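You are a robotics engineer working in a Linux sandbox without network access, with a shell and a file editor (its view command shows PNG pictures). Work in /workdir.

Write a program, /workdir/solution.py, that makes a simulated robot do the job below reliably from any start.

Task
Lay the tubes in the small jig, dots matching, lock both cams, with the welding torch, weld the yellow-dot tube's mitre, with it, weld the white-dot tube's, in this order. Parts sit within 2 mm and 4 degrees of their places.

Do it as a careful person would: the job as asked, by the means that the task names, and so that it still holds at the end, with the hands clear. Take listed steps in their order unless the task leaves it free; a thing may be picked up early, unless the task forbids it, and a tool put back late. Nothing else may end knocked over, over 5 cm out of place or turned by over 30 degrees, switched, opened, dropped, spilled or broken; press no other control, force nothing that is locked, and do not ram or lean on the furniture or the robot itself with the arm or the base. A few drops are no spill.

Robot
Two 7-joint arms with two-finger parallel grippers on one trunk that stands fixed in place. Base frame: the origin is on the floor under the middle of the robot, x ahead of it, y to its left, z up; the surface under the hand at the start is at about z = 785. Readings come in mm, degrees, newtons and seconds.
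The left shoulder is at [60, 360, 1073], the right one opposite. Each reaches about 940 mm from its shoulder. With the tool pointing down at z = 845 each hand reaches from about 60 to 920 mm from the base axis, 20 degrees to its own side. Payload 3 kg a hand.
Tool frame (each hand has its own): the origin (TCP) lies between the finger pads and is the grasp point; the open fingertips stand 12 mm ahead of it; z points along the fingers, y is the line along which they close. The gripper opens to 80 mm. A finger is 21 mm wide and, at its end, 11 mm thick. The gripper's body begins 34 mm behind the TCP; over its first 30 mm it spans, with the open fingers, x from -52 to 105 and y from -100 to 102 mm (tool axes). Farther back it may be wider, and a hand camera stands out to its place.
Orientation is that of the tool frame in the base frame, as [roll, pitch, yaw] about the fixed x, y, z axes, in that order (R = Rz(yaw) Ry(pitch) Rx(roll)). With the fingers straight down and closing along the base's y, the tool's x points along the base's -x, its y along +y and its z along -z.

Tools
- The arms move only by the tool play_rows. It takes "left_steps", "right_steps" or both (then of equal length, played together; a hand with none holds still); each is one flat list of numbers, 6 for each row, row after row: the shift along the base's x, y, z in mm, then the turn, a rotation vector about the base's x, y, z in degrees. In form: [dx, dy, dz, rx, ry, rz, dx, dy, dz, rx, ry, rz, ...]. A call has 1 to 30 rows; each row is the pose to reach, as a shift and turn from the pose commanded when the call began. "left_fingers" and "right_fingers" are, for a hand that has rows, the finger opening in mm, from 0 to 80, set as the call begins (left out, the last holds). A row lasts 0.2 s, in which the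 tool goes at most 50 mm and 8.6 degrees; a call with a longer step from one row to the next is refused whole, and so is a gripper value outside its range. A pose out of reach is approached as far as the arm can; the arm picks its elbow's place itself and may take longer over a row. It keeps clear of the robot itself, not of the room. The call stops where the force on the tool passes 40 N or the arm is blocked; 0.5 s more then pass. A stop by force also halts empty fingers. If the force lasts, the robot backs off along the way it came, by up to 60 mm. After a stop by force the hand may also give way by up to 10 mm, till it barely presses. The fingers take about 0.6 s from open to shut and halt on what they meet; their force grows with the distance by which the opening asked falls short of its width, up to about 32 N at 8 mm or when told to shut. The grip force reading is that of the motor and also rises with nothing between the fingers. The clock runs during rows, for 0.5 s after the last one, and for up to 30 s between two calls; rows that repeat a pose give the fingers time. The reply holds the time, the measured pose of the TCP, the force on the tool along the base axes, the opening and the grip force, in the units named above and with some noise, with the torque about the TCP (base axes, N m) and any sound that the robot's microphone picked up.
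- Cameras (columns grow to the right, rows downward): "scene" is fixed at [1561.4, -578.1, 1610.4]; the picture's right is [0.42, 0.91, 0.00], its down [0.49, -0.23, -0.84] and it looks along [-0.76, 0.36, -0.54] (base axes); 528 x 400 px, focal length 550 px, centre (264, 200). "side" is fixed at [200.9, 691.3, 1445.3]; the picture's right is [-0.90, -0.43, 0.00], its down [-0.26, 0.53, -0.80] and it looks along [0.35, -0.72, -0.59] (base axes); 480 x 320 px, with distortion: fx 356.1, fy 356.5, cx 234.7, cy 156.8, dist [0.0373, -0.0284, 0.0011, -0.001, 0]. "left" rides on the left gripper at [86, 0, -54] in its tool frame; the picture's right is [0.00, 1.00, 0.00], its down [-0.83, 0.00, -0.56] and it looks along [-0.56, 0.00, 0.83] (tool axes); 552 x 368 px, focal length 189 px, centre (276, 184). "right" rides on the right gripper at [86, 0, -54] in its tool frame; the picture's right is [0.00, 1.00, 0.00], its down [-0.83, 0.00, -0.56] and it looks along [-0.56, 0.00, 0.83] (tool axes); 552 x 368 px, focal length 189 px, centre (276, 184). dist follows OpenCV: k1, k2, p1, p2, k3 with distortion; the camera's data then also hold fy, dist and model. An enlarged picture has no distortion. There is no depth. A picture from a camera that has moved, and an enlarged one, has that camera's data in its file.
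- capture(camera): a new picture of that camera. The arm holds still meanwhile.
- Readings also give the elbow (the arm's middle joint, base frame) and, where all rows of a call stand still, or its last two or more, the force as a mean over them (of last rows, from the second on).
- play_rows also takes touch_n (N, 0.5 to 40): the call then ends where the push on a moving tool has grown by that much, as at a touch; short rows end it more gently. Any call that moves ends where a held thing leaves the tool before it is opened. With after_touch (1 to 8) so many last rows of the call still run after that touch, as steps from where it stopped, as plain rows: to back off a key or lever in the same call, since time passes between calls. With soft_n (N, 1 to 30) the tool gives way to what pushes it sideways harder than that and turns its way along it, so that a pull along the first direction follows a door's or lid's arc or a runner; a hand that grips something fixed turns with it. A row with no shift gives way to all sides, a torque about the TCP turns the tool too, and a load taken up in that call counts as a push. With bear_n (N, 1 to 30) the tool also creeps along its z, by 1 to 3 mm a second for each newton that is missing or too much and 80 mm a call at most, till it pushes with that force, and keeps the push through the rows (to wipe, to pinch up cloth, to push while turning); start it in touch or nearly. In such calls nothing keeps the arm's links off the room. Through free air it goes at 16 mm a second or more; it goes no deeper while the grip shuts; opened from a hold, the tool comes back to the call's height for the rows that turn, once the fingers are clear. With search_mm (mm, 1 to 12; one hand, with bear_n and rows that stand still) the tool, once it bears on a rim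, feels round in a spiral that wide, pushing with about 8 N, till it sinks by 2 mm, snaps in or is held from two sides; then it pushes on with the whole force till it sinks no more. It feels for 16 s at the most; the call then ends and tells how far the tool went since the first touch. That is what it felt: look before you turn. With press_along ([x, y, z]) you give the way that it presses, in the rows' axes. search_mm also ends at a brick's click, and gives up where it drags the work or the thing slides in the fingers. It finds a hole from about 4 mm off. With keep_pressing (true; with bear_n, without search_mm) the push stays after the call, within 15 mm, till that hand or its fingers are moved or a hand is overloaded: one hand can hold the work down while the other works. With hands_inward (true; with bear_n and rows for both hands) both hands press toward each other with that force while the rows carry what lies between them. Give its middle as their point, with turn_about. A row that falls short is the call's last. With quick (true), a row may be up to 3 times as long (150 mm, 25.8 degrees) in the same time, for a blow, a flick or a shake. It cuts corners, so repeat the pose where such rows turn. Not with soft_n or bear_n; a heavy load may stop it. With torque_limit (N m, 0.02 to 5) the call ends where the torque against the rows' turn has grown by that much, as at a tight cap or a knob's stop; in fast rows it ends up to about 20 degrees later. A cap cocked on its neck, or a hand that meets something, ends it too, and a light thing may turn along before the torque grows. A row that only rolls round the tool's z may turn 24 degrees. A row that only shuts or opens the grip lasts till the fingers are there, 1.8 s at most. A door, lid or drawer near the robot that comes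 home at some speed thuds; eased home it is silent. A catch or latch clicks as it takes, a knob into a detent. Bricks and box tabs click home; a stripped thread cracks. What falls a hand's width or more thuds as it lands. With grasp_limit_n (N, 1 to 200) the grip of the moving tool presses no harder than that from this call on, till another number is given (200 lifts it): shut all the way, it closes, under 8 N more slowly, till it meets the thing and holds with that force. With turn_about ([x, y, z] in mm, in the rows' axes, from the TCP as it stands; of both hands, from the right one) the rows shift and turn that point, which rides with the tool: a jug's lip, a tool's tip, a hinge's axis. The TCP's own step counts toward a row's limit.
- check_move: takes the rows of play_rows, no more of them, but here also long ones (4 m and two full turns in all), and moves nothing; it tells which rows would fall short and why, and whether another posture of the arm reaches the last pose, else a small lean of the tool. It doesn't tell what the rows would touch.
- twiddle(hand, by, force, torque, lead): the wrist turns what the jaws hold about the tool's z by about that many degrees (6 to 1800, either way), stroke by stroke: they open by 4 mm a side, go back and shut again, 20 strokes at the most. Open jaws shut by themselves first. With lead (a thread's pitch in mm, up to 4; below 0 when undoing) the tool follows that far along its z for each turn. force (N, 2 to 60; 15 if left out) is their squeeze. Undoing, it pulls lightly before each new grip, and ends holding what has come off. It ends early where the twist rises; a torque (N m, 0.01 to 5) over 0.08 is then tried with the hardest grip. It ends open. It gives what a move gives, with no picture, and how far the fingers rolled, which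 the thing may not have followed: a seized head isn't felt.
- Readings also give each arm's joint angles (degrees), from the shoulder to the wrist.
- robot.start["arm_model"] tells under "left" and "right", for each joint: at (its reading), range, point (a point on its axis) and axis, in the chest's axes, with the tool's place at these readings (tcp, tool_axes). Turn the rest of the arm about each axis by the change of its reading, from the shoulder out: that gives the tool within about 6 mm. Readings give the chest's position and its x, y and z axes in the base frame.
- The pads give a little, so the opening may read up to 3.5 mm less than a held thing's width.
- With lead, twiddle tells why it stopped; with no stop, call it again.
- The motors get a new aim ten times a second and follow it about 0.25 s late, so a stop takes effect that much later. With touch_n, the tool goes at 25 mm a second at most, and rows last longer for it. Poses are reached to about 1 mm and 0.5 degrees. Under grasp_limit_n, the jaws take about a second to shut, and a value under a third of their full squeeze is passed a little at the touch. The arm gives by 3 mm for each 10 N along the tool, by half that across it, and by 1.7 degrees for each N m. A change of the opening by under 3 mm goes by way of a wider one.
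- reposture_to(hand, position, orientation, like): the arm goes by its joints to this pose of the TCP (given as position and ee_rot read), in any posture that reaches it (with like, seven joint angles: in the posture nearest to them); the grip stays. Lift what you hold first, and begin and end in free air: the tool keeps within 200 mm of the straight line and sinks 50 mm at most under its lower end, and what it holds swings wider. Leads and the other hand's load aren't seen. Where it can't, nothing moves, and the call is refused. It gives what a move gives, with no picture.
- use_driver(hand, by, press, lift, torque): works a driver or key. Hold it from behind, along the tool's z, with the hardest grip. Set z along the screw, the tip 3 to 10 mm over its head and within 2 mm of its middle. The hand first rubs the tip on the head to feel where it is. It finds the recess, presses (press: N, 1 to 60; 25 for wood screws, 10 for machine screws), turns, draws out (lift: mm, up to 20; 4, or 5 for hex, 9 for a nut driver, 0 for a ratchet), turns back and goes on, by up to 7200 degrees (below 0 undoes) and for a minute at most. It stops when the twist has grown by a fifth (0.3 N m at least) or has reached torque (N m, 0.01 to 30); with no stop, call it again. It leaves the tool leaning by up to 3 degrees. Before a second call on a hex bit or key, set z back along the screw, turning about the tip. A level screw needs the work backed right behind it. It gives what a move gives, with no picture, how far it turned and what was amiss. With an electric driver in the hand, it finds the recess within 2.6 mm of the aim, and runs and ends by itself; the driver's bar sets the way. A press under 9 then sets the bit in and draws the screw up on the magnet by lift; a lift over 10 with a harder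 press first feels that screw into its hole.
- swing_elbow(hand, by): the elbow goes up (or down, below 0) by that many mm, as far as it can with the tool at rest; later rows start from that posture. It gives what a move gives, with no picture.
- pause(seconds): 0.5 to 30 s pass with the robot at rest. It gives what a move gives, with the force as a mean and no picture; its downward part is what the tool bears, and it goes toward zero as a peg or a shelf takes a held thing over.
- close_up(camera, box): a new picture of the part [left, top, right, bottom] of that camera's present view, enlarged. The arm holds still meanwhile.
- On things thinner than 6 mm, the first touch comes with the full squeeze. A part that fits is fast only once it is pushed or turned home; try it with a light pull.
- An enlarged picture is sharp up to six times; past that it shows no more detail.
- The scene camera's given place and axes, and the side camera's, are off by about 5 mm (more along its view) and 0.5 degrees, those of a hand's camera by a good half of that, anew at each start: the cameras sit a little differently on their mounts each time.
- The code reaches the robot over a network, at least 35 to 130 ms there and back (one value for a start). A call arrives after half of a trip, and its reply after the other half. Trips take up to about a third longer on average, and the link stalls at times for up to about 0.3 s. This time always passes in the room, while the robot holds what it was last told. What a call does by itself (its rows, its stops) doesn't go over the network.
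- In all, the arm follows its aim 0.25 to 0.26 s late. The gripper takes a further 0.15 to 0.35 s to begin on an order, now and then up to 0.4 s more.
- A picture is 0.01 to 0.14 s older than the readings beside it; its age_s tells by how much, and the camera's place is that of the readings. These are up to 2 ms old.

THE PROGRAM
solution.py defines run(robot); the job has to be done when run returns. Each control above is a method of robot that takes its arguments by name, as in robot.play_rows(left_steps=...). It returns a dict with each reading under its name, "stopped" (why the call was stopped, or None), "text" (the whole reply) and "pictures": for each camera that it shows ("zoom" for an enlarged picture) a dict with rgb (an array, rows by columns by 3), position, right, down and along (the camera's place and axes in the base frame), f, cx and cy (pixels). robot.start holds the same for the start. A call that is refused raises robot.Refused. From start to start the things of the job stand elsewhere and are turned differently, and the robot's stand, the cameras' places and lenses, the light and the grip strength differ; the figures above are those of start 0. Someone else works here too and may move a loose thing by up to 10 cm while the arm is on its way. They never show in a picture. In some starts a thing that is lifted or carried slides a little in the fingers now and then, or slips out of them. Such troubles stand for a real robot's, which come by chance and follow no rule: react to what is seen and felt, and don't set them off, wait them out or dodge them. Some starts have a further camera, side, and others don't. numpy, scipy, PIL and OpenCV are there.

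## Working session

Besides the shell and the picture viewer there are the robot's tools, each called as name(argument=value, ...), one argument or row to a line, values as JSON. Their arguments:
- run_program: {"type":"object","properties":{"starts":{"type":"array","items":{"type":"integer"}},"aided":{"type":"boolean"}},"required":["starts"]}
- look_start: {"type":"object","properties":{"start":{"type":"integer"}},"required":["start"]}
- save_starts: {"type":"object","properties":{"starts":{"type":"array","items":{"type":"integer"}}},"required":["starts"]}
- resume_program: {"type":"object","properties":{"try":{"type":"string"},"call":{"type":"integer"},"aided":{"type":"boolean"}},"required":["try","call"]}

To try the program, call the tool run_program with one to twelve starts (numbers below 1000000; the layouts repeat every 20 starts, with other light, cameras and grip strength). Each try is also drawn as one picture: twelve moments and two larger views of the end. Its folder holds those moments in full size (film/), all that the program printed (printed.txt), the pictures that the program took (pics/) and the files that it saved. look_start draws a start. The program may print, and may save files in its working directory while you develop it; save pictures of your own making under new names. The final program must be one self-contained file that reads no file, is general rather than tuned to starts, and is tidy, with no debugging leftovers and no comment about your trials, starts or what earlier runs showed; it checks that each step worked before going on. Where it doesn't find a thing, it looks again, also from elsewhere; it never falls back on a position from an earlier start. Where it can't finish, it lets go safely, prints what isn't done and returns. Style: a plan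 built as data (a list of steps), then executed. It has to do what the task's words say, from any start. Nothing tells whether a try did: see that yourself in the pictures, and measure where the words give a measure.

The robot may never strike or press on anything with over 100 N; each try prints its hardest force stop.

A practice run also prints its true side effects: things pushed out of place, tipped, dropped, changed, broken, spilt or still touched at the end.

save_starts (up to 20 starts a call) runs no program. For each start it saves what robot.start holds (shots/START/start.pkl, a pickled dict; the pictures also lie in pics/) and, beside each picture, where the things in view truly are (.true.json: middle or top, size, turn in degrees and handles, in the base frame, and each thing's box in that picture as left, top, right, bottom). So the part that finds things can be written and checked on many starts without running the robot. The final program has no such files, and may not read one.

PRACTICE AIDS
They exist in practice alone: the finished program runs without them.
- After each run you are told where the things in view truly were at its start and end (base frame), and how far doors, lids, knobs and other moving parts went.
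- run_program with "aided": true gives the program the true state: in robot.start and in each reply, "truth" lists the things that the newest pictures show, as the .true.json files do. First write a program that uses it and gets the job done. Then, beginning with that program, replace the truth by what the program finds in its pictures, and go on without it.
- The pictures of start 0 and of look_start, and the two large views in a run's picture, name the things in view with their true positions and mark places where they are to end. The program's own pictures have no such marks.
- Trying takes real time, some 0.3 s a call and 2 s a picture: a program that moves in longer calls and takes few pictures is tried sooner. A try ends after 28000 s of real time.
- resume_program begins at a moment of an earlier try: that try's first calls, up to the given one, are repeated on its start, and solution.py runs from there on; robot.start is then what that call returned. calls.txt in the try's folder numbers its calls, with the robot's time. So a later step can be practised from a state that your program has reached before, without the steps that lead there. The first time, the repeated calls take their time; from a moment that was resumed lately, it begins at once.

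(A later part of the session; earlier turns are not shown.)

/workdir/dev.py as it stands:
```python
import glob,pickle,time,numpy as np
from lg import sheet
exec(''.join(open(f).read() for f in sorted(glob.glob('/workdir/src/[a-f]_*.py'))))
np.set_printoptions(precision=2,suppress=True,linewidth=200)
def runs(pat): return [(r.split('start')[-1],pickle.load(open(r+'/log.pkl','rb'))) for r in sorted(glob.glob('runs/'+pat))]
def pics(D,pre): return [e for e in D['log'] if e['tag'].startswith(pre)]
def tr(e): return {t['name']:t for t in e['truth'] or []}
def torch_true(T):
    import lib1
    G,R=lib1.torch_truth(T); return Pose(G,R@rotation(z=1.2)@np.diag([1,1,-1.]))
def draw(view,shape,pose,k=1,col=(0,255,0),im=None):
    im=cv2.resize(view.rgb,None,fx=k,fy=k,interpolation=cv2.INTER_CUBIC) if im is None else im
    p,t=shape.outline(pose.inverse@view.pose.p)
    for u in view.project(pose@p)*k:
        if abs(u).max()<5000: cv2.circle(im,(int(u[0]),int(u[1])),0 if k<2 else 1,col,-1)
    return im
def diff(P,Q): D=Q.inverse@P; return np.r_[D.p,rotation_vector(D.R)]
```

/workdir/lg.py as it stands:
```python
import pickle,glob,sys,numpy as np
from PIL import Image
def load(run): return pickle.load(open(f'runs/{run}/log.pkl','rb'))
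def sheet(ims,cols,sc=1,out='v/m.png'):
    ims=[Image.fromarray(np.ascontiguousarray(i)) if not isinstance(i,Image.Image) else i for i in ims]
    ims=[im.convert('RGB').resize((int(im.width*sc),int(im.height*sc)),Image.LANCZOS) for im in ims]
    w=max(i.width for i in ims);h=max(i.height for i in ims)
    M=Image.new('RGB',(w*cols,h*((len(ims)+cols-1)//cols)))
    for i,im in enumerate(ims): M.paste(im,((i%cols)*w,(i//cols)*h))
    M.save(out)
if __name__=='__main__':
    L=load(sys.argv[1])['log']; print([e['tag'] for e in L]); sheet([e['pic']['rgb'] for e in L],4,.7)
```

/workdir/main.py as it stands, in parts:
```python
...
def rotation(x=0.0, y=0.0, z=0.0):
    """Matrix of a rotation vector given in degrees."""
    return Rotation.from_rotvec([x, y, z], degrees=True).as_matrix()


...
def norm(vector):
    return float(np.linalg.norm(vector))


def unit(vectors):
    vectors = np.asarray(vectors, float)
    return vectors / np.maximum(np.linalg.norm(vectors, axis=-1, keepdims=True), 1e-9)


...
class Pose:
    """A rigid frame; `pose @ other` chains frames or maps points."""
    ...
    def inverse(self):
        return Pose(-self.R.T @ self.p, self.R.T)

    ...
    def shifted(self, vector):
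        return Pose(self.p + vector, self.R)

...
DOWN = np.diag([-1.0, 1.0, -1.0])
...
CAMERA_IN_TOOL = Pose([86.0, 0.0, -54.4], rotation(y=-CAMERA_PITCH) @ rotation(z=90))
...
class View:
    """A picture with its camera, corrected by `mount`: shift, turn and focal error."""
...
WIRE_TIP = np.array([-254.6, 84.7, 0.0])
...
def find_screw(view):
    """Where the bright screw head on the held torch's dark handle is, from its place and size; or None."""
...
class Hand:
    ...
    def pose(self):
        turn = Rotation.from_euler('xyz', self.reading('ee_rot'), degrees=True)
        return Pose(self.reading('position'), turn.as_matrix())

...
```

```bash
cd /workdir && cat > t16.py <<'E'
from dev import *
import sys
for r in sys.argv[1:]:
  for name,D in runs(r):
    last=None
    for i,e in enumerate(D['log']):
        if 'pick_torch' in e['tag']: last=None
        if 'steady' in e['tag']:
            S=find_screw(View(e['pic'],e['mount'],CAMERA_IN_TOOL))
            try: h=Pose(*e['right']).inverse@torch_true(tr(e))
            except KeyError: last=None; continue
            if S is None: last=None; continue
            if last is not None and norm(S-last[0])>1.6:
                eye=View(e['pic'],e['mount'],CAMERA_IN_TOOL).pose.p; out=[]
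                for px in (-10.5,0,10.5):
                    pv=np.array([px,0,-1.5]); before=last[0]-pv; ey=eye-pv; ray=unit(S-eye)
                    swung=ey-ray*(ray@ey+np.sqrt(max((ray@ey)**2-ey@ey+before@before,0)))
                    R=Rotation.from_rotvec(np.cross(unit(before),unit(swung))).as_matrix()
                    out.append((R@(last[1]@WIRE_TIP-pv)+pv-h@WIRE_TIP)[2]); 
                    if px<0: dd=norm(swung+pv-S)
                print(name,e['n'],e['tag'][-24:-16],'true dtip',h@WIRE_TIP-last[1]@WIRE_TIP,'err z',np.array(out),'depth miss %.2f'%dd)
            last=(S,h)
E
python3 t16.py '026*' '024*'
```

```text
14 166 r:yellow true dtip [ 0.22 -0.17  5.1 ] err z [0.85 1.14 1.49] depth miss 0.15
14 231 r:yellow true dtip [ 1.31 -0.27  9.52] err z [-0.24  0.17  0.66] depth miss 0.51
3 284 er:white true dtip [-4.03 -0.26 31.62] err z [-0.35  0.99  2.51] depth miss 0.29
4 166 p:yellow true dtip [ -3.4    2.48 -33.76] err z [-0.35 -2.69 -5.64] depth miss 0.91
4 186 r:yellow true dtip [ 2.23 -0.33 11.98] err z [-0.05  0.59  1.37] depth miss 0.25
4 196 r:yellow true dtip [ 1.63 -0.94 14.47] err z [0.16 0.87 1.71] depth miss 0.06
4 215 p:yellow true dtip [ -4.6   -0.72 -27.79] err z [-0.19 -2.08 -4.45] depth miss 0.78
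4 235 r:yellow true dtip [ 1.16 -0.8   6.28] err z [-0.31  0.03  0.45] depth miss 0.18
4 245 r:yellow true dtip [ 4.12 -0.23 22.38] err z [0.28 1.32 2.55] depth miss 0.73
4 264 p:yellow true dtip [ -4.89  -0.17 -27.41] err z [ 0.46 -1.33 -3.58] depth miss 0.48
3 166 h:yellow true dtip [-1.19  1.35 24.73] err z [0.45 1.98 3.83] depth miss 0.93
3 169 h:yellow true dtip [-4.51  1.52 21.61] err z [-0.29  1.37  3.44] depth miss 0.18
3 172 h:yellow true dtip [-3.43  0.85 15.38] err z [-1.31  0.19  2.23] depth miss 0.80
3 210 h:yellow true dtip [-1.59  0.78 12.71] err z [-0.04  0.77  1.74] depth miss 0.24
3 213 h:yellow true dtip [-0.26  1.12 10.47] err z [-0.7  -0.02  0.82] depth miss 0.06
```

```bash
cd /workdir && cat > t17.py <<'E'
from dev import *
import sys
TRIGGER_REST = Pose([-14.0, 30.0, 2.0], rotation(z=-10) @ DOWN) @ Pose([8.0, -32.0, 0.0])
first=True
for r in sys.argv[1:]:
  for name,D in runs(r):
    for i,e in enumerate(D['log']):
        if 'line_up' in e['tag']:
            T=tr(e)
            if 'torch trigger' not in T: continue
            if first: print(T['torch trigger']); first=False
            h=Pose(*e['held']); h=h.shifted([0,-(h@[13,0,1.5])[1],0])
            d=(Pose(*e['right'])@h@TRIGGER_REST).inverse@Pose(*e['left'])
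            t=T['torch trigger']
            print(name,e['n'],e['tag'][5],'push',-d.p[1].round(1),'dx,dz',d.p[[0,2]].round(1),'angle',[v for k,v in t.items() if k in('at','turned_to','angle','value','joint')] or t.get('turn'))
E
python3 t17.py '026*'
```

```text
{'name': 'torch trigger', 'centre': [595.0, -50.0, 1012.0], 'handles': [[608.0, -48.0, 1018.0]], 'moves': 'turns', 'axis': [0.18, -0.98, -0.09], 'pivot': [577.0, -52.0, 1000.0], 'now': 1.2, 'shut_open': [0.0, 8.0]}
13 182 y push 4.5 dx,dz [-0.1  1.3] angle None
13 185 y push 4.6 dx,dz [-0.2 -0.5] angle None
14 250 y push 5.1 dx,dz [ 0.5 -0.3] angle None
14 253 y push 7.1 dx,dz [-0.7 -0.3] angle None
14 256 y push 5.0 dx,dz [0.3 0.9] angle None
14 259 y push 5.4 dx,dz [-0.1  0.7] angle None
14 262 y push 6.1 dx,dz [-0.2 -0.2] angle None
14 293 w push 5.2 dx,dz [ 0.3 -0.7] angle None
14 296 w push 5.2 dx,dz [-1.6 -1.1] angle None
3 260 y push 3.5 dx,dz [-1.3 -0.7] angle None
3 263 y push 7.2 dx,dz [-1.9  0.6] angle None
3 266 y push 4.9 dx,dz [0.7 0.4] angle None
3 269 y push 5.7 dx,dz [ 0.3 -0.2] angle None
3 303 w push 4.8 dx,dz [-0.2 -0.8] angle None
3 306 w push 5.3 dx,dz [-0.1 -0.2] angle None
4 166 y push 4.4 dx,dz [-0.3  0.5] angle None
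4 215 y push 2.9 dx,dz [0.1 0.3] angle None
4 264 y push 4.0 dx,dz [-0.5 -0.9] angle None
4 346 y push 4.8 dx,dz [-0.2 -0.5] angle None
4 349 y push 4.0 dx,dz [-0.1 -0.1] angle None
4 352 y push 6.6 dx,dz [0.6 0.6] angle None
4 355 y push 4.6 dx,dz [-0.8  0.6] angle None
4 386 w push 4.9 dx,dz [-0.4 -0.6] angle None
4 389 w push 5.3 dx,dz [-0.7 -0.4] angle None
4 392 w push 4.9 dx,dz [ 0.3 -1.5] angle None
4 395 w push 5.8 dx,dz [0.5 0.5] angle None
```

```bash
cd /workdir && ls && wc -l src/*.py && cat src/a_core.py src/g_arms.py
```

```text
build.sh
d1.py
dev.py
e4.py
e6.py
hook.py
kin.py
lg.py
lib1.py
lw.py
main.py
mont.py
old
pics
rep.py
res.py
runs
shots
solution.py
src
stage1.py
start0
survey.py
t1.py
t10.py
t11.py
t12.py
t13.py
t14.py
t15.py
t16.py
t17.py
t2.py
t3.py
t4.py
t5.py
t6.py
t7.py
t8.py
t9.py
v
x1.py
x2.py
  102 src/a_core.py
  123 src/b_dots.py
   81 src/c_shapes.py
   44 src/d_parts.py
  109 src/e_torch.py
   47 src/f_jig.py
  176 src/g_arms.py
  486 src/h_job.py
 1168 total
from itertools import product

import cv2
import numpy as np
from scipy.optimize import least_squares
from scipy.spatial.transform import Rotation


# ---------------------------------------------------------------- geometry

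def rotation(x=0.0, y=0.0, z=0.0):
    """Matrix of a rotation vector given in degrees."""
    return Rotation.from_rotvec([x, y, z], degrees=True).as_matrix()


def rotation_vector(matrix):
    return Rotation.from_matrix(matrix).as_rotvec(degrees=True)


def norm(vector):
    return float(np.linalg.norm(vector))


def unit(vectors):
    vectors = np.asarray(vectors, float)
    return vectors / np.maximum(np.linalg.norm(vectors, axis=-1, keepdims=True), 1e-9)


def wrap(angle):
    return (angle + 180.0) % 360.0 - 180.0


def bearing(vector):
    return float(np.degrees(np.arctan2(vector[1], vector[0])))


class Pose:
    """A rigid frame; `pose @ other` chains frames or maps points."""

    def __init__(self, p=(0.0, 0.0, 0.0), R=None):
        self.p = np.array(p, float)
        self.R = np.eye(3) if R is None else R

    def __matmul__(self, other):
        if isinstance(other, Pose):
            return Pose(self.p + self.R @ other.p, self.R @ other.R)
        return np.asarray(other, float) @ self.R.T + self.p

    @property
    def inverse(self):
        return Pose(-self.R.T @ self.p, self.R.T)

    @property
    def yaw(self):
        return bearing(self.R[:, 0])

    def shifted(self, vector):
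        return Pose(self.p + vector, self.R)

    def raised(self, dz):
        return self.shifted([0.0, 0.0, dz])

    def at_height(self, z):
        return self.raised(z - self.p[2])

    def gap_to(self, other):
        """Distance in mm and angle in degrees to another pose."""
        return norm(other.p - self.p), norm(rotation_vector(other.R @ self.R.T))


DOWN = np.diag([-1.0, 1.0, -1.0])
CAMERA_PITCH = 34.2
CAMERA_IN_TOOL = Pose([86.0, 0.0, -54.4], rotation(y=-CAMERA_PITCH) @ rotation(z=90))


# ---------------------------------------------------------------- pictures

class View:
    """A picture with its camera, corrected by `mount`: shift, turn and focal error."""

    def __init__(self, picture, mount, stated=None):
        self.picture = picture
        self.rgb = picture['rgb']
        stated = stated or Pose(picture['position'], np.c_[picture['right'], picture['down'], picture['along']])
        self.pose = stated @ Pose(mount[:3], rotation(*mount[3:6]))
        self.f = picture['f'] * (1.0 + mount[6] / 100.0)
        self.centre = np.array([picture['cx'], picture['cy']])

    def project(self, points):
        local = (np.asarray(points, float) - self.pose.p) @ self.pose.R
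        return local[..., :2] / np.maximum(local[..., 2:], 1e-3) * self.f + self.centre

    def rays(self, pixels):
        flat = (np.asarray(pixels, float) - self.centre) / self.f
        return unit(np.concatenate([flat, np.ones_like(flat[..., :1])], -1) @ self.pose.R.T)

    def sample(self, image, points):
        """Values of an image of this view at 3-D points; zero outside the picture."""
        pixels = (self.project(points) - 0.5).astype(np.float32)
        grid = pixels.reshape(-1, pixels.shape[-2], 2)
        values = cv2.remap(image, grid, None, cv2.INTER_LINEAR)
        return values.reshape(pixels.shape[:-1] + image.shape[2:])


# ---------------------------------------------------------------- the arms

class Setback(Exception):
    """A step could not be done."""


MAX_ROWS = 30
CLEAR_Z = TABLE_Z + 120.0
WRIST = np.array([0.0, 0.0, -207.0])


def viewpoint(target, distance, yaw, slant, above):
    """Tool pose whose camera sees `target` `slant` degrees off the vertical and `above` its own axis."""
    R = rotation(z=yaw) @ rotation(y=CAMERA_PITCH - slant - above) @ DOWN
    sight = rotation(z=yaw) @ rotation(y=-slant) @ [0.0, 0.0, -1.0]
    return Pose(target - distance * sight - R @ CAMERA_IN_TOOL.p, R)


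class Rig:
    """The robot and its latest readings."""

    def __init__(self, robot):
        self.robot, self.readings = robot, robot.start
        self.left, self.right = Hand(self, 'left'), Hand(self, 'right')

    def play(self, paths, **options):
        """Run one call along {hand: poses}; False if it was stopped."""
        for hand, poses in paths.items():
            now = hand.pose
            rows = [np.r_[pose.p - now.p, rotation_vector(pose.R @ now.R.T)] for pose in poses]
            options[hand.side + '_steps'] = np.concatenate(rows).tolist()
        self.readings = self.robot.play_rows(**options)
        return not self.readings['stopped']


class Hand:
    """One arm with its gripper and camera."""

    def __init__(self, rig, side):
        self.rig, self.side, self.sign = rig, side, 1 if side == 'left' else -1
        self.shoulder = np.array(rig.readings['chest position']) + [60.0, 360.0 * self.sign, 0.0]
        self.mount = np.zeros(7)

    def reading(self, name):
        return self.rig.readings[f'{self.side}_{name}']

    @property
    def pose(self):
        turn = Rotation.from_euler('xyz', self.reading('ee_rot'), degrees=True)
        return Pose(self.reading('position'), turn.as_matrix())

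    @property
    def gap(self):
        return self.reading('finger_gap')

    def azimuth(self, point):
        return bearing(point - self.shoulder)

    def wrist_roll(self, pose):
        """About what the last joint reads at a pose, within the turn that it can make."""
        return wrap(self.sign * (bearing(pose.R[:, 1]) - 90 - self.azimuth(pose.p)) + 45) - 45

    def spare_reach(self, pose):
        """How far, in mm, the arm is from being stretched at a pose."""
        wrist = pose @ WRIST - self.shoulder
        along = wrist @ pose.R[:, 2]
        return 719.0 - np.hypot(along, norm(wrist - along * pose.R[:, 2]) - 88.0)

    def route(self, goals, speed, turn):
        """Rows through the goals, easing into each, the way round that the wrist allows."""
        start, rows = self.pose, []
        joint = self.reading('joint angles')[6]
        roll = joint + wrap(self.wrist_roll(start) - joint)
        for goal in goals:
            spin = wrap(bearing(goal.R[:, 1]) - bearing(start.R[:, 1]))
            roll += self.sign * (spin - self.azimuth(goal.p) + self.azimuth(start.p))
            if abs(spin) > 30:
                unwind = 360 * round((self.wrist_roll(goal) - roll) / 360)
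                roll, spin = roll + unwind, spin + self.sign * unwind
            tilt = rotation_vector(rotation(z=-spin) @ goal.R @ start.R.T)
            count = int(1.5 * max(norm(goal.p - start.p) / speed, (abs(spin) + norm(tilt)) / turn)) + 1
            for t in np.arange(1, count + 1) / count:
                s = t * t * (3 - 2 * t)
                rows.append(Pose(start.p + s * (goal.p - start.p),
                                 rotation(z=s * spin) @ rotation(*(s * tilt)) @ start.R))
            start = goal
        return rows

    def follow(self, rows, fingers=None, **options):
        """Play any number of rows; False if they were stopped or the arm fell well short."""
        if fingers is not None:
            options[self.side + '_fingers'] = fingers
        calls = -(-len(rows) // MAX_ROWS)
        size = -(-len(rows) // calls)
        for first in range(0, len(rows), size):
            chunk = rows[first:first + size]
            distance, angle = self.pose.gap_to(chunk[0])
            if distance > 49 or angle > 8.5:
                chunk = (self.route(chunk[:1], 45, 8) + chunk[1:])[:MAX_ROWS]
            if not self.rig.play({self: chunk}, **options) or not self.is_at(chunk[-1], 15, 8):
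                return False
        return True

    def is_at(self, pose, distance, angle):
        return all(np.less(self.pose.gap_to(pose), (distance, angle)))

    def move(self, *goals, speed=45.0, turn=8.0, exact=False, **options):
        """Go through the goals in straight lines; False if the hand didn't get there."""
        arrived = self.follow(self.route(goals, speed, turn) + [goals[-1]], **options)
        for _ in range(2 if exact else 0):
            if arrived and not self.is_at(goals[-1], 0.4, 0.2):
                arrived = self.follow([goals[-1]] * 2, **options)
        return arrived

    def feel_toward(self, goal, force, step=3.0):
        """Go slowly toward a pose till something is touched; returns the distance left."""
        start = self.pose
        count = int(norm(goal.p - start.p) / step) + 1
        self.follow([Pose(start.p + (goal.p - start.p) * (k + 1) / count, goal.R) for k in range(count)],
                    touch_n=force)
        return norm(goal.p - self.pose.p)

    def set_fingers(self, opening):
        self.follow([self.pose] * 4, fingers=opening)

    def travel(self, goal, **options):
        """Take the empty hand to a pose, passing over what stands on the table."""
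        start = self.pose
        stops = [pose.at_height(CLEAR_Z) for pose in (start, goal) if pose.p[2] < CLEAR_Z - 5]
        arrived = self.move(*stops, goal, **options)
        if self.rig.readings['stopped']:
            raise Setback(f'the {self.side} arm met something on its way')
        return arrived

    def reposture(self, goal, wrist):
        """Reach a pose by way of the joints, elbow on top and the last three near `wrist`; False if refused."""
        like = [-self.sign * self.azimuth(goal @ WRIST), 20, 0, 110, *wrist]
        try:
            self.rig.readings = self.rig.robot.reposture_to(
                hand=self.side, position=goal.p.tolist(), like=like,
                orientation=Rotation.from_matrix(goal.R).as_euler('xyz', degrees=True).tolist())
        except self.rig.robot.Refused:
            return False
        return True

    def straighten(self, goal):
        """Reach a pose high up, fingers down, in the arm's plain posture; False if refused."""
        self.move(self.pose.at_height(max(self.pose.p[2], goal.p[2])))
        return self.reposture(goal, [0, 55, self.wrist_roll(goal)])

    def untwist(self):
        """Bring the shoulder back to its plain posture if it has wound up."""
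        if abs(self.reading('joint angles')[2]) > 60:
            self.straighten(self.pose.at_height(max(self.pose.p[2], CLEAR_Z + 100)))

    def picture(self, around=None, radius=0.0):
        """A view from rest: the whole picture, or enlarged to a ball round a point."""
        self.rig.readings = self.rig.robot.pause(seconds=0.5)
        if around is None:
            return View(self.rig.robot.capture(camera=self.side)['pictures'][self.side], self.mount)
        ball = (self.pose @ CAMERA_IN_TOOL).inverse @ (around + radius * np.vstack([np.eye(3), -np.eye(3)]))
        pixels = np.clip(ball[:, :2] / np.maximum(ball[:, 2:], 1) * 189.3 + [276, 184], 0, [552, 368])
        if np.ptp(pixels, axis=0).min() < 20:
            return self.picture()
        box = np.r_[pixels.min(0), pixels.max(0)].astype(int).tolist()
        return View(self.rig.robot.close_up(camera=self.side, box=box)['pictures']['zoom'], self.mount)

    def look(self, target, distance, yaw, slant, radius=None, above=15.0):
        """Go to a viewpoint, drawn in if it is out of reach, and take a picture."""
        goal = viewpoint(target, distance, yaw, slant, above)
        while self.spare_reach(goal) < 20:
            goal = goal.shifted(10 * unit(self.shoulder - goal.p))
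        self.travel(goal)
        return self.picture(target, radius) if radius else self.picture()
```

```bash
cd /workdir && sed -n 1,420p src/h_job.py
```

```text
# ---------------------------------------------------------------- the job

ATTEMPTS = 5
PART_OPENING = 35.0
CARRY_HEIGHT = 52.0
TORCH_GRIP = Pose([13.0, 0.0, 1.5], rotation(z=180))
TWIST_PIVOT = np.array([-10.5, 0.0, -1.5])
TRIGGER_OPENING = 70.0
# Left tool pose in the torch's frame with one finger 3 mm off the trigger; it pushes along its -y.
TRIGGER_REST = Pose([-14.0, 30.0, 2.0], rotation(z=-10) @ DOWN) @ Pose([8.0, -32.0, 0.0])
TRIGGER_READY, TRIGGER_PRESSED, TRIGGER_RELEASED = 5.5, 10.0, 4.5
STAND_OFF = Pose([0.0, 0.0, -260.0])
TIP_HEIGHT = 1.5
SEAM_LENGTH = SECTION * np.sqrt(2)
SEAM_MARGIN = 1.2
# The arc must not burn between calls, so the rows of one call set the pace along a seam.
WELD_STEP = (SEAM_LENGTH - 2 * SEAM_MARGIN) / (MAX_ROWS - 2)


def torch_turn(heading, pitch, roll, lean=0.0):
    """Orientation of the torch: tail to `heading`, raised by `pitch`, trigger rolled under, tail leant right."""
    return rotation(z=heading) @ rotation(y=-pitch) @ rotation(x=180 + roll) @ rotation(y=lean)


class Job:
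    def __init__(self, robot):
        self.rig = Rig(robot)
        self.left, self.right = self.rig.left, self.rig.right
        self.jig = None
        self.cable_on_jig = False
        self.places = {}
        self.torch_home = None
        self.torch_in_hand = None
        self.screw_in_hand = None
        self.trigger_depth = TRIGGER_PRESSED

    # ------------------------------------------------------------ finding the jig

    def park(self, hand):
        hand.travel(Pose([540.0, 440.0 * hand.sign, CLEAR_Z + 150], DOWN))

    def find_jig(self):
        self.park(self.left)
        for x, y, yaw in [(560, -120, 20), (640, 40, 50), (450, -40, 0), (600, -320, -20)]:
            view = self.right.look(np.array([x, y, TABLE_Z]), 400, yaw, 12, radius=280)
            self.jig = search_jig(view, (x, y), 300, 300)
            if self.jig is not None:
                break
        else:
            raise Setback('the jig was not found')
        views = self.calibrate(self.right, [(210, 0, 35), (200, -50, 20), (190, 110, 20)])
        self.cable_on_jig = np.mean([cable_across(view, self.jig) for view in views]) > 0.5

    def calibrate(self, hand, viewpoints):
        """Measure the hand's camera and the jig together, with more pictures while they disagree."""
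        middle, pictures = self.jig @ [0, 45, 0], []
        for extra_turn in (0, 25, -25):
            for distance, yaw, slant in viewpoints:
                pictures.append(hand.look(middle, distance, hand.azimuth(middle) + yaw + extra_turn, slant).picture)
            result = calibrate(pictures, self.jig)
            if result is not None:
                hand.mount, self.jig = result
                return [View(picture, hand.mount) for picture in pictures]
        raise Setback("the jig's dots could not be measured")

    def clear_jig(self):
        """Get the right arm out of the way, and with it the torch's cable if that lies on the jig."""
        if self.cable_on_jig:
            self.take_torch()
            self.hold_torch_aside()
        else:
            self.park(self.right)

    def measure_jig(self):
        self.calibrate(self.left, [(200, 60, 22), (220, 0, 45), (190, -55, 25), (190, -125, 20)])

    # ------------------------------------------------------------ laying the parts

    def find_part(self, part):
        if part not in self.places:
            middle = self.jig @ [-20, 390, 15]
            views = [self.left.look(middle, 370, yaw, slant, radius=240)
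                     for yaw, slant in [(-160, 25), (-90, 30), (20, 22)]]
            for other in (BAR, YELLOW, WHITE):
                pose, quality = search_part(views, other, middle, 220, 260)
                if quality > 0.42:
                    self.places[other] = pose
        return self.places.pop(part, None)

    def choose_grip(self, part, pose):
        """Tool pose in the part's frame; it leans toward the shoulder where the seat is far off."""
        def grip(side, lean):
            along = 0.0 if part is BAR else -8.0 - lean
            return Pose([along, 0.0, 11.5], rotation(y=-lean) @ rotation(z=side) @ DOWN)

        seat = self.jig @ part.seat
        side = min((0, 180) if part is BAR else (0,), key=lambda side: max(
            abs(self.left.wrist_roll(place @ grip(side, 0)) + 45) for place in (pose, seat)))
        lean = next((lean for lean in range(0, 15, 2) if self.left.spare_reach(seat @ grip(side, lean)) > 20), 15)
        return grip(side, lean)

    def pick_part(self, part, pose):
        """Take hold of a part after a last look at it; returns the grip, or None if it isn't held."""
        hand, grip = self.left, self.choose_grip(part, pose)
        hand.untwist()
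        above = (pose @ grip).raised(32)
        if not hand.travel(above, fingers=PART_OPENING):
            if not (hand.straighten(above.raised(120)) and hand.move(above)):
                return None
        view = hand.picture()
        dot = dot_centre(view, part.colour, pose @ DOT_IN_PART, 6.0)
        if dot is None:
            return None
        pose, quality = fit([Edges(view, 1.2)], part.shape, Pose(dot - DOT_IN_PART, pose.R), (0.3, 0.3, 0, 0, 0, 1.5))
        if quality < 0.3:
            return None
        hand.move((pose @ grip).raised(20), exact=True)
        if hand.feel_toward(pose @ grip, 8, step=5) > 3:
            return None
        hand.set_fingers(0)
        if abs(hand.gap - SECTION) > 3:
            hand.set_fingers(PART_OPENING)
            return None
        return pose.inverse @ hand.pose

    def holds_part(self):
        return abs(self.left.gap - SECTION) < 3

    def look_at_grip(self, part, grip):
        """The grip as the camera sees it now."""
        view = self.left.picture()
        pose = self.left.pose @ grip.inverse
        pose, _ = fit([Edges(view, 4.0)], part.shape, pose, (4, 0, 2, 0, 3, 0), grip.p)
        pose, quality = fit([Edges(view, 1.2)], part.shape, pose, (1, 0.3, 0.7, 0.3, 1, 0.2), grip.p)
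        return pose.inverse @ self.left.pose

    def seat_part(self, part, grip):
        """Carry the held part to its slot and lower it in; False if it didn't go down."""
        hand, seat = self.left, self.jig @ part.seat
        back = self.jig.R[:, 1]
        lead, slack = (2.5, 2.5) if part is BAR else (5.0, 1.5)
        over = (seat @ grip).shifted(lead * back).raised(CARRY_HEIGHT)
        hand.move(hand.pose.at_height(over.p[2]), over, speed=35)
        for shift in (0.0, -1.2, 1.2):
            if not self.holds_part():
                return False
            grip = self.look_at_grip(part, grip)
            down = (seat @ grip).shifted((slack + shift) * back)
            near = down.shifted((lead - slack) * back)
            if hand.move(near.raised(35), near.raised(20), down.raised(20), speed=10, exact=True, touch_n=10):
                if hand.feel_toward(down.raised(-2), 10) < 4:
                    if part is BAR:
                        hand.feel_toward(hand.pose.shifted(-(slack + shift + 1.5) * back).raised(0.5), 4, step=1.5)
                    return True
            hand.move(over, speed=15)
        return False

    def is_seated(self, part, view):
        dot = dot_centre(view, part.colour, self.jig @ part.seat @ DOT_IN_PART)
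        if dot is None:
            return False
        x, y, _ = self.jig.inverse @ dot - part.seat @ DOT_IN_PART
        return abs(x) < 2.0 and -2.0 < y < (2.0 if part is BAR else 4.0)

    def lay(self, part):
        for _ in range(ATTEMPTS):
            pose = self.find_part(part)
            grip = pose and self.pick_part(part, pose)
            if not grip:
                continue
            if not self.seat_part(part, grip) and self.holds_part():
                self.left.move(self.left.pose.at_height(CLEAR_Z), (pose @ grip).at_height(CLEAR_Z), (pose @ grip).raised(20))
                self.left.feel_toward((pose @ grip).raised(-3), 6)
            self.left.set_fingers(PART_OPENING)
            self.left.move(self.left.pose.raised(35), speed=15)
            if self.is_seated(part, self.left.picture()):
                return
        raise Setback(f'the {part.name} could not be seated')

    # ------------------------------------------------------------ locking the cams

    def lock(self, cam):
        hand = self.left

        def grip(angle):
            return self.jig @ cam.knob(angle) @ Pose([0, 0, 3.5], rotation(z=90 - 90 * cam.side) @ DOWN)

        def seen_angle():
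            return cam_angle(hand.picture(), self.jig, cam)[0]

        hand.untwist()
        hand.travel(grip(0).at_height(CLEAR_Z), fingers=30)
        for _ in range(3):
            angle = max(seen_angle(), 0.0)
            if angle > 84:
                return
            hand.move(grip(angle).raised(25), exact=True)
            if hand.feel_toward(grip(angle), 8, step=5) < 3:
                hand.set_fingers(0)
                if 14 < hand.gap < 21:
                    hand.follow([grip(a) for a in np.linspace(angle, 91.5, 29)] + [grip(91.5)])
                hand.set_fingers(30)
            hand.move(hand.pose.at_height(CLEAR_Z), speed=25)
        if seen_angle() <= 84:
            raise Setback(f'the {cam.colour} cam did not lock')

    def check_parts(self):
        view = self.left.look(self.jig @ [0, 40, SECTION], 170, -90, 45)
        for part in (BAR, YELLOW, WHITE):
            if not self.is_seated(part, view):
                raise Setback(f'the {part.name} is off its place')

    # ------------------------------------------------------------ handling the torch

    def find_torch(self):
        middle = self.jig @ [-30, -230, 15]
        for yaw, slant in [(20, 8), (80, 15), (-40, 15)]:
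            view = self.right.look(middle, 400, yaw, slant, radius=290)
            pose, quality = search_torch([view], middle, 220, 240)
            if quality > 0.42:
                return pose
        return None

    def holds_torch(self):
        return self.torch_in_hand is not None and abs(self.right.gap - 2 * HANDLE_RADIUS + 2.5) < 4

    def pick_torch(self):
        hand = self.right
        self.torch_in_hand = self.screw_in_hand = None
        self.park(self.left)
        pose = self.find_torch()
        if pose is None:
            return
        pose = Pose(pose.p, torch_turn(pose.yaw, 0, 0))
        hand.travel((pose @ TORCH_GRIP).raised(55), fingers=60)
        view = hand.picture()
        pose, _ = fit([Edges(view, 3.0)], HANDLE, pose, (4, 3, 0, 0, 0, 2))
        pose, quality = fit([Edges(view, 1.5)], HANDLE, pose, (2, 1, 0, 0, 0, 0.5))
        if quality < 0.4:
            return
        hand.move((pose @ TORCH_GRIP).raised(35))
        if hand.feel_toward(pose @ TORCH_GRIP, 10, step=5) < 4:
            hand.set_fingers(0)
            self.torch_in_hand = TORCH_GRIP.inverse
        if self.holds_torch():
            self.torch_home = self.torch_home or pose
            hand.move(*self.lifting_path(pose), speed=22, turn=6)
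        if not self.holds_torch():
            hand.set_fingers(60)

    def lifting_path(self, rest):
        """Tool poses that raise the torch and only then stand it up, so that its cable unwinds."""
        place, heading = (rest @ TORCH_GRIP).p, rest.yaw
        stages = [(50, heading, 4, 0), (130, heading, 8, 0), (200, heading, 14, 40),
                  (250, heading - 5, 22, 80), (330, self.jig.yaw + 14, 44, 90)]
        return [Pose(place + [0, 0, rise], torch_turn(*angles) @ TORCH_GRIP.R) for rise, *angles in stages]

    def torch_is_steady(self):
        """Follow the torch in the fingers by the screw on its handle; False if it has really slid."""
        pivot = Pose(TWIST_PIVOT)
        view = View(self.right.picture().picture, self.right.mount, pivot.inverse @ CAMERA_IN_TOOL)
        before, seen = self.screw_in_hand, find_screw(view)
        self.screw_in_hand = seen
        if seen is None:
            return False
        if before is not None:
            eye, ray = view.pose.p, unit(seen - view.pose.p)
            swung = eye - ray * (ray @ eye + np.sqrt(max((ray @ eye) ** 2 - eye @ eye + before @ before, 0)))
            if norm(swung - before) < 1.2 and norm(swung - seen) < 1.5:
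                creep = Pose(R=Rotation.from_rotvec(np.cross(unit(before), unit(swung))).as_matrix())
                self.torch_in_hand, self.screw_in_hand = pivot @ creep @ pivot.inverse @ self.torch_in_hand, swung
                return True
        square = pivot.inverse @ TORCH_GRIP.inverse
        along, _, aside = square @ SCREW
        slide = np.sqrt(max(seen[0] ** 2 + seen[2] ** 2 - aside ** 2, 0)) - along
        twist = bearing([along + slide, aside]) - bearing(seen[[0, 2]])
        self.torch_in_hand = (pivot @ Pose(R=rotation(y=twist)) @ Pose(R=rotation(z=bearing([along, seen[1]])))
                              @ square.shifted([slide, 0, 0]))
        return False

    def take_torch(self):
        for _ in range(ATTEMPTS):
            if not self.holds_torch():
                self.pick_torch()
        if not self.holds_torch():
            raise Setback('the torch could not be picked up')

    @property
    def twist(self):
        """Degrees by which the torch has turned in the fingers, its nozzle toward the right hand's camera."""
        return bearing([-self.torch_in_hand.R[0, 0], self.torch_in_hand.R[2, 0]])

    @property
    def tip(self):
        return self.right.pose @ self.torch_in_hand @ WIRE_TIP

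    def torch_at(self, tip, turn):
        """Tool pose that puts the wire's tip at a point."""
        return Pose(tip, turn) @ Pose(-WIRE_TIP) @ self.torch_in_hand.inverse

    def hold_torch_aside(self):
        turn = torch_turn(self.jig.yaw + 14, 44, 90)
        self.right.move(self.torch_at(self.jig @ [-100, -240, 90], turn), speed=25, turn=5)

    def put_torch_back(self):
        hand, down = self.right, self.torch_home @ TORCH_GRIP
        self.park(self.left)
        hand.move(*self.lifting_path(self.torch_home)[:0:-1], down.raised(90), speed=22, turn=6)
        hand.feel_toward(down.raised(-2), 15, step=5)
        hand.set_fingers(60)
        self.torch_in_hand = None
        hand.move(hand.pose.raised(100), speed=25)

    def withdraw(self):
        self.park(self.left)
        self.park(self.right)

    # ------------------------------------------------------------ welding

    def seam_point(self, part, along, height=TIP_HEIGHT):
        """A point over the top of a tube's mitre, `along` mm from the frame's outer corner."""
        inward = along / np.sqrt(2)
        return self.jig @ [np.sign(part.seat.p[0]) * (80 - inward), inward - 12.5, SECTION + height]

    def welding_turn(self, part):
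        """The stance of the torch that strains its cable least while both hands reach the whole seam."""
        def cost(stance):
            heading, pitch, lean = stance
            torches = [Pose(self.seam_point(part, along), turn(stance)) @ Pose(-WIRE_TIP) for along in (-5, SEAM_LENGTH)]
            spare = min(min(self.right.spare_reach(torch @ self.torch_in_hand.inverse),
                            self.left.spare_reach(torch @ TRIGGER_REST)) for torch in torches)
            return pitch + abs(lean - 6 + 0.6 * self.twist) + 0.6 * abs(heading - 12) + 10 * max(20 - spare, 0)

        def turn(stance):
            return torch_turn(self.jig.yaw + stance[0], stance[1], 90, stance[2])

        return turn(min(product(range(0, 25, 4), range(44, 69, 4), range(-6, 19, 3)), key=cost))

    def face_torch(self, goal, opening):
        """Bring the left hand level with the torch, then straight toward it until 50 mm short of a pose."""
        hand, far = self.left, goal @ STAND_OFF
        hand.move(Pose(far.p, hand.pose.R), fingers=opening)
        return hand.reposture(far, [100, 80, -105]) and hand.move(goal @ Pose([0, 0, -50]), speed=35)

    def back_away(self):
        """Draw the level left hand straight back from the torch and turn its fingers down."""
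        hand = self.left
        hand.move(hand.pose @ STAND_OFF, speed=30)
        hand.straighten(Pose(hand.pose.p, rotation(z=-60) @ DOWN))

    def square_torch(self):
        """Push the torch's tail back with the left fingertips, after the cable has turned it in the fingers."""
        goal = self.right.pose @ TORCH_GRIP.inverse @ Pose([56.0, 0.0, HANDLE_RADIUS + 12], DOWN)
        if self.face_torch(goal, 0):
            self.left.feel_toward(goal, 14, step=4)
        self.back_away()
        self.torch_in_hand = TORCH_GRIP.inverse

    def hover(self, part):
        """Hold the torch over a seam until it rests in the fingers; False if it doesn't."""
        self.torch_is_steady()
        for _ in range(ATTEMPTS):
            station = self.torch_at(self.seam_point(part, SEAM_LENGTH / 2, 40), self.welding_turn(part))
            if not self.right.move(station, speed=25, turn=5) or not self.holds_torch():
                return False
            steady = self.torch_is_steady()
            if self.screw_in_hand is None or self.twist > 8:
                self.square_torch()
            elif steady:
                return True
        return False

    def measure_tip(self):
        """Refine how the torch sits in the right hand from two views by the left camera; False if it can't."""
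        middle, views = self.right.pose @ self.torch_in_hand @ (WIRE_TIP - 45 * NOZZLE_AXIS), []
        self.left.untwist()
        for yaw in (12, -48):
            if views and not self.torch_is_steady():
                return False
            views.append(self.left.look(middle, 325, self.left.azimuth(middle) + yaw, 52, radius=80, above=0))
        torch = self.right.pose @ self.torch_in_hand
        for blur, shape, scale in [(6.0, SWAN_NECK, 1.0), (3.0, SWAN_NECK, 0.4), (1.5, NOZZLE, 0.15)]:
            torch, quality = fit([Edges(view, blur) for view in views], shape, torch,
                                 scale * np.array([2.5, 0, 0, 2, 1.5, 1.2]), TORCH_GRIP.p)
        print('tip quality', quality)
        if quality > 0.5:
            self.torch_in_hand = self.right.pose.inverse @ torch
        return quality > 0.5

    def trigger_pose(self, push):
        """Left tool pose with the trigger pushed; the right fingers centre the handle exactly."""
        torch = self.torch_in_hand.shifted([0, -(self.torch_in_hand @ TORCH_GRIP.p)[1], 0])
        return self.right.pose @ torch @ TRIGGER_REST @ Pose([0, -push, 0])

    def reach_trigger(self):
        """Lay a left finger on the trigger and take up its free travel."""
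        rest = self.trigger_pose(0)
        return (self.face_torch(rest, TRIGGER_OPENING) and self.left.feel_toward(rest, 5, step=5) < 3
                and self.left.move(self.trigger_pose(TRIGGER_READY), speed=3))

    def guide_torch(self, shifts, pushes):
        """Shift both hands together, row by row, with the trigger pushed as listed."""
        return self.rig.play({self.right: [self.right.pose.shifted(shift) for shift in shifts],
                              self.left: [self.trigger_pose(push).shifted(shift) for push, shift in zip(pushes, shifts)]})

    def line_up(self, part, along):
        """Bring the tip to a spot of the seam, arriving in the direction of travel as the joints stick a little."""
        spot = self.seam_point(part, along)
        run_up = spot - self.seam_point(part, along - 5)
        for tolerance in (0.0, 0.7, 0.8, 1.0, 1.2, 1.5):
            if not self.torch_is_steady():
                return False
            miss = spot - self.tip
            if norm(miss * [1, 1, 0.4]) < tolerance:
                return True
            self.guide_torch([miss - run_up * share for share in (0.5, 1, 0.8, 0.6, 0.4, 0.2, 0)], [TRIGGER_READY] * 7)
        return False
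```

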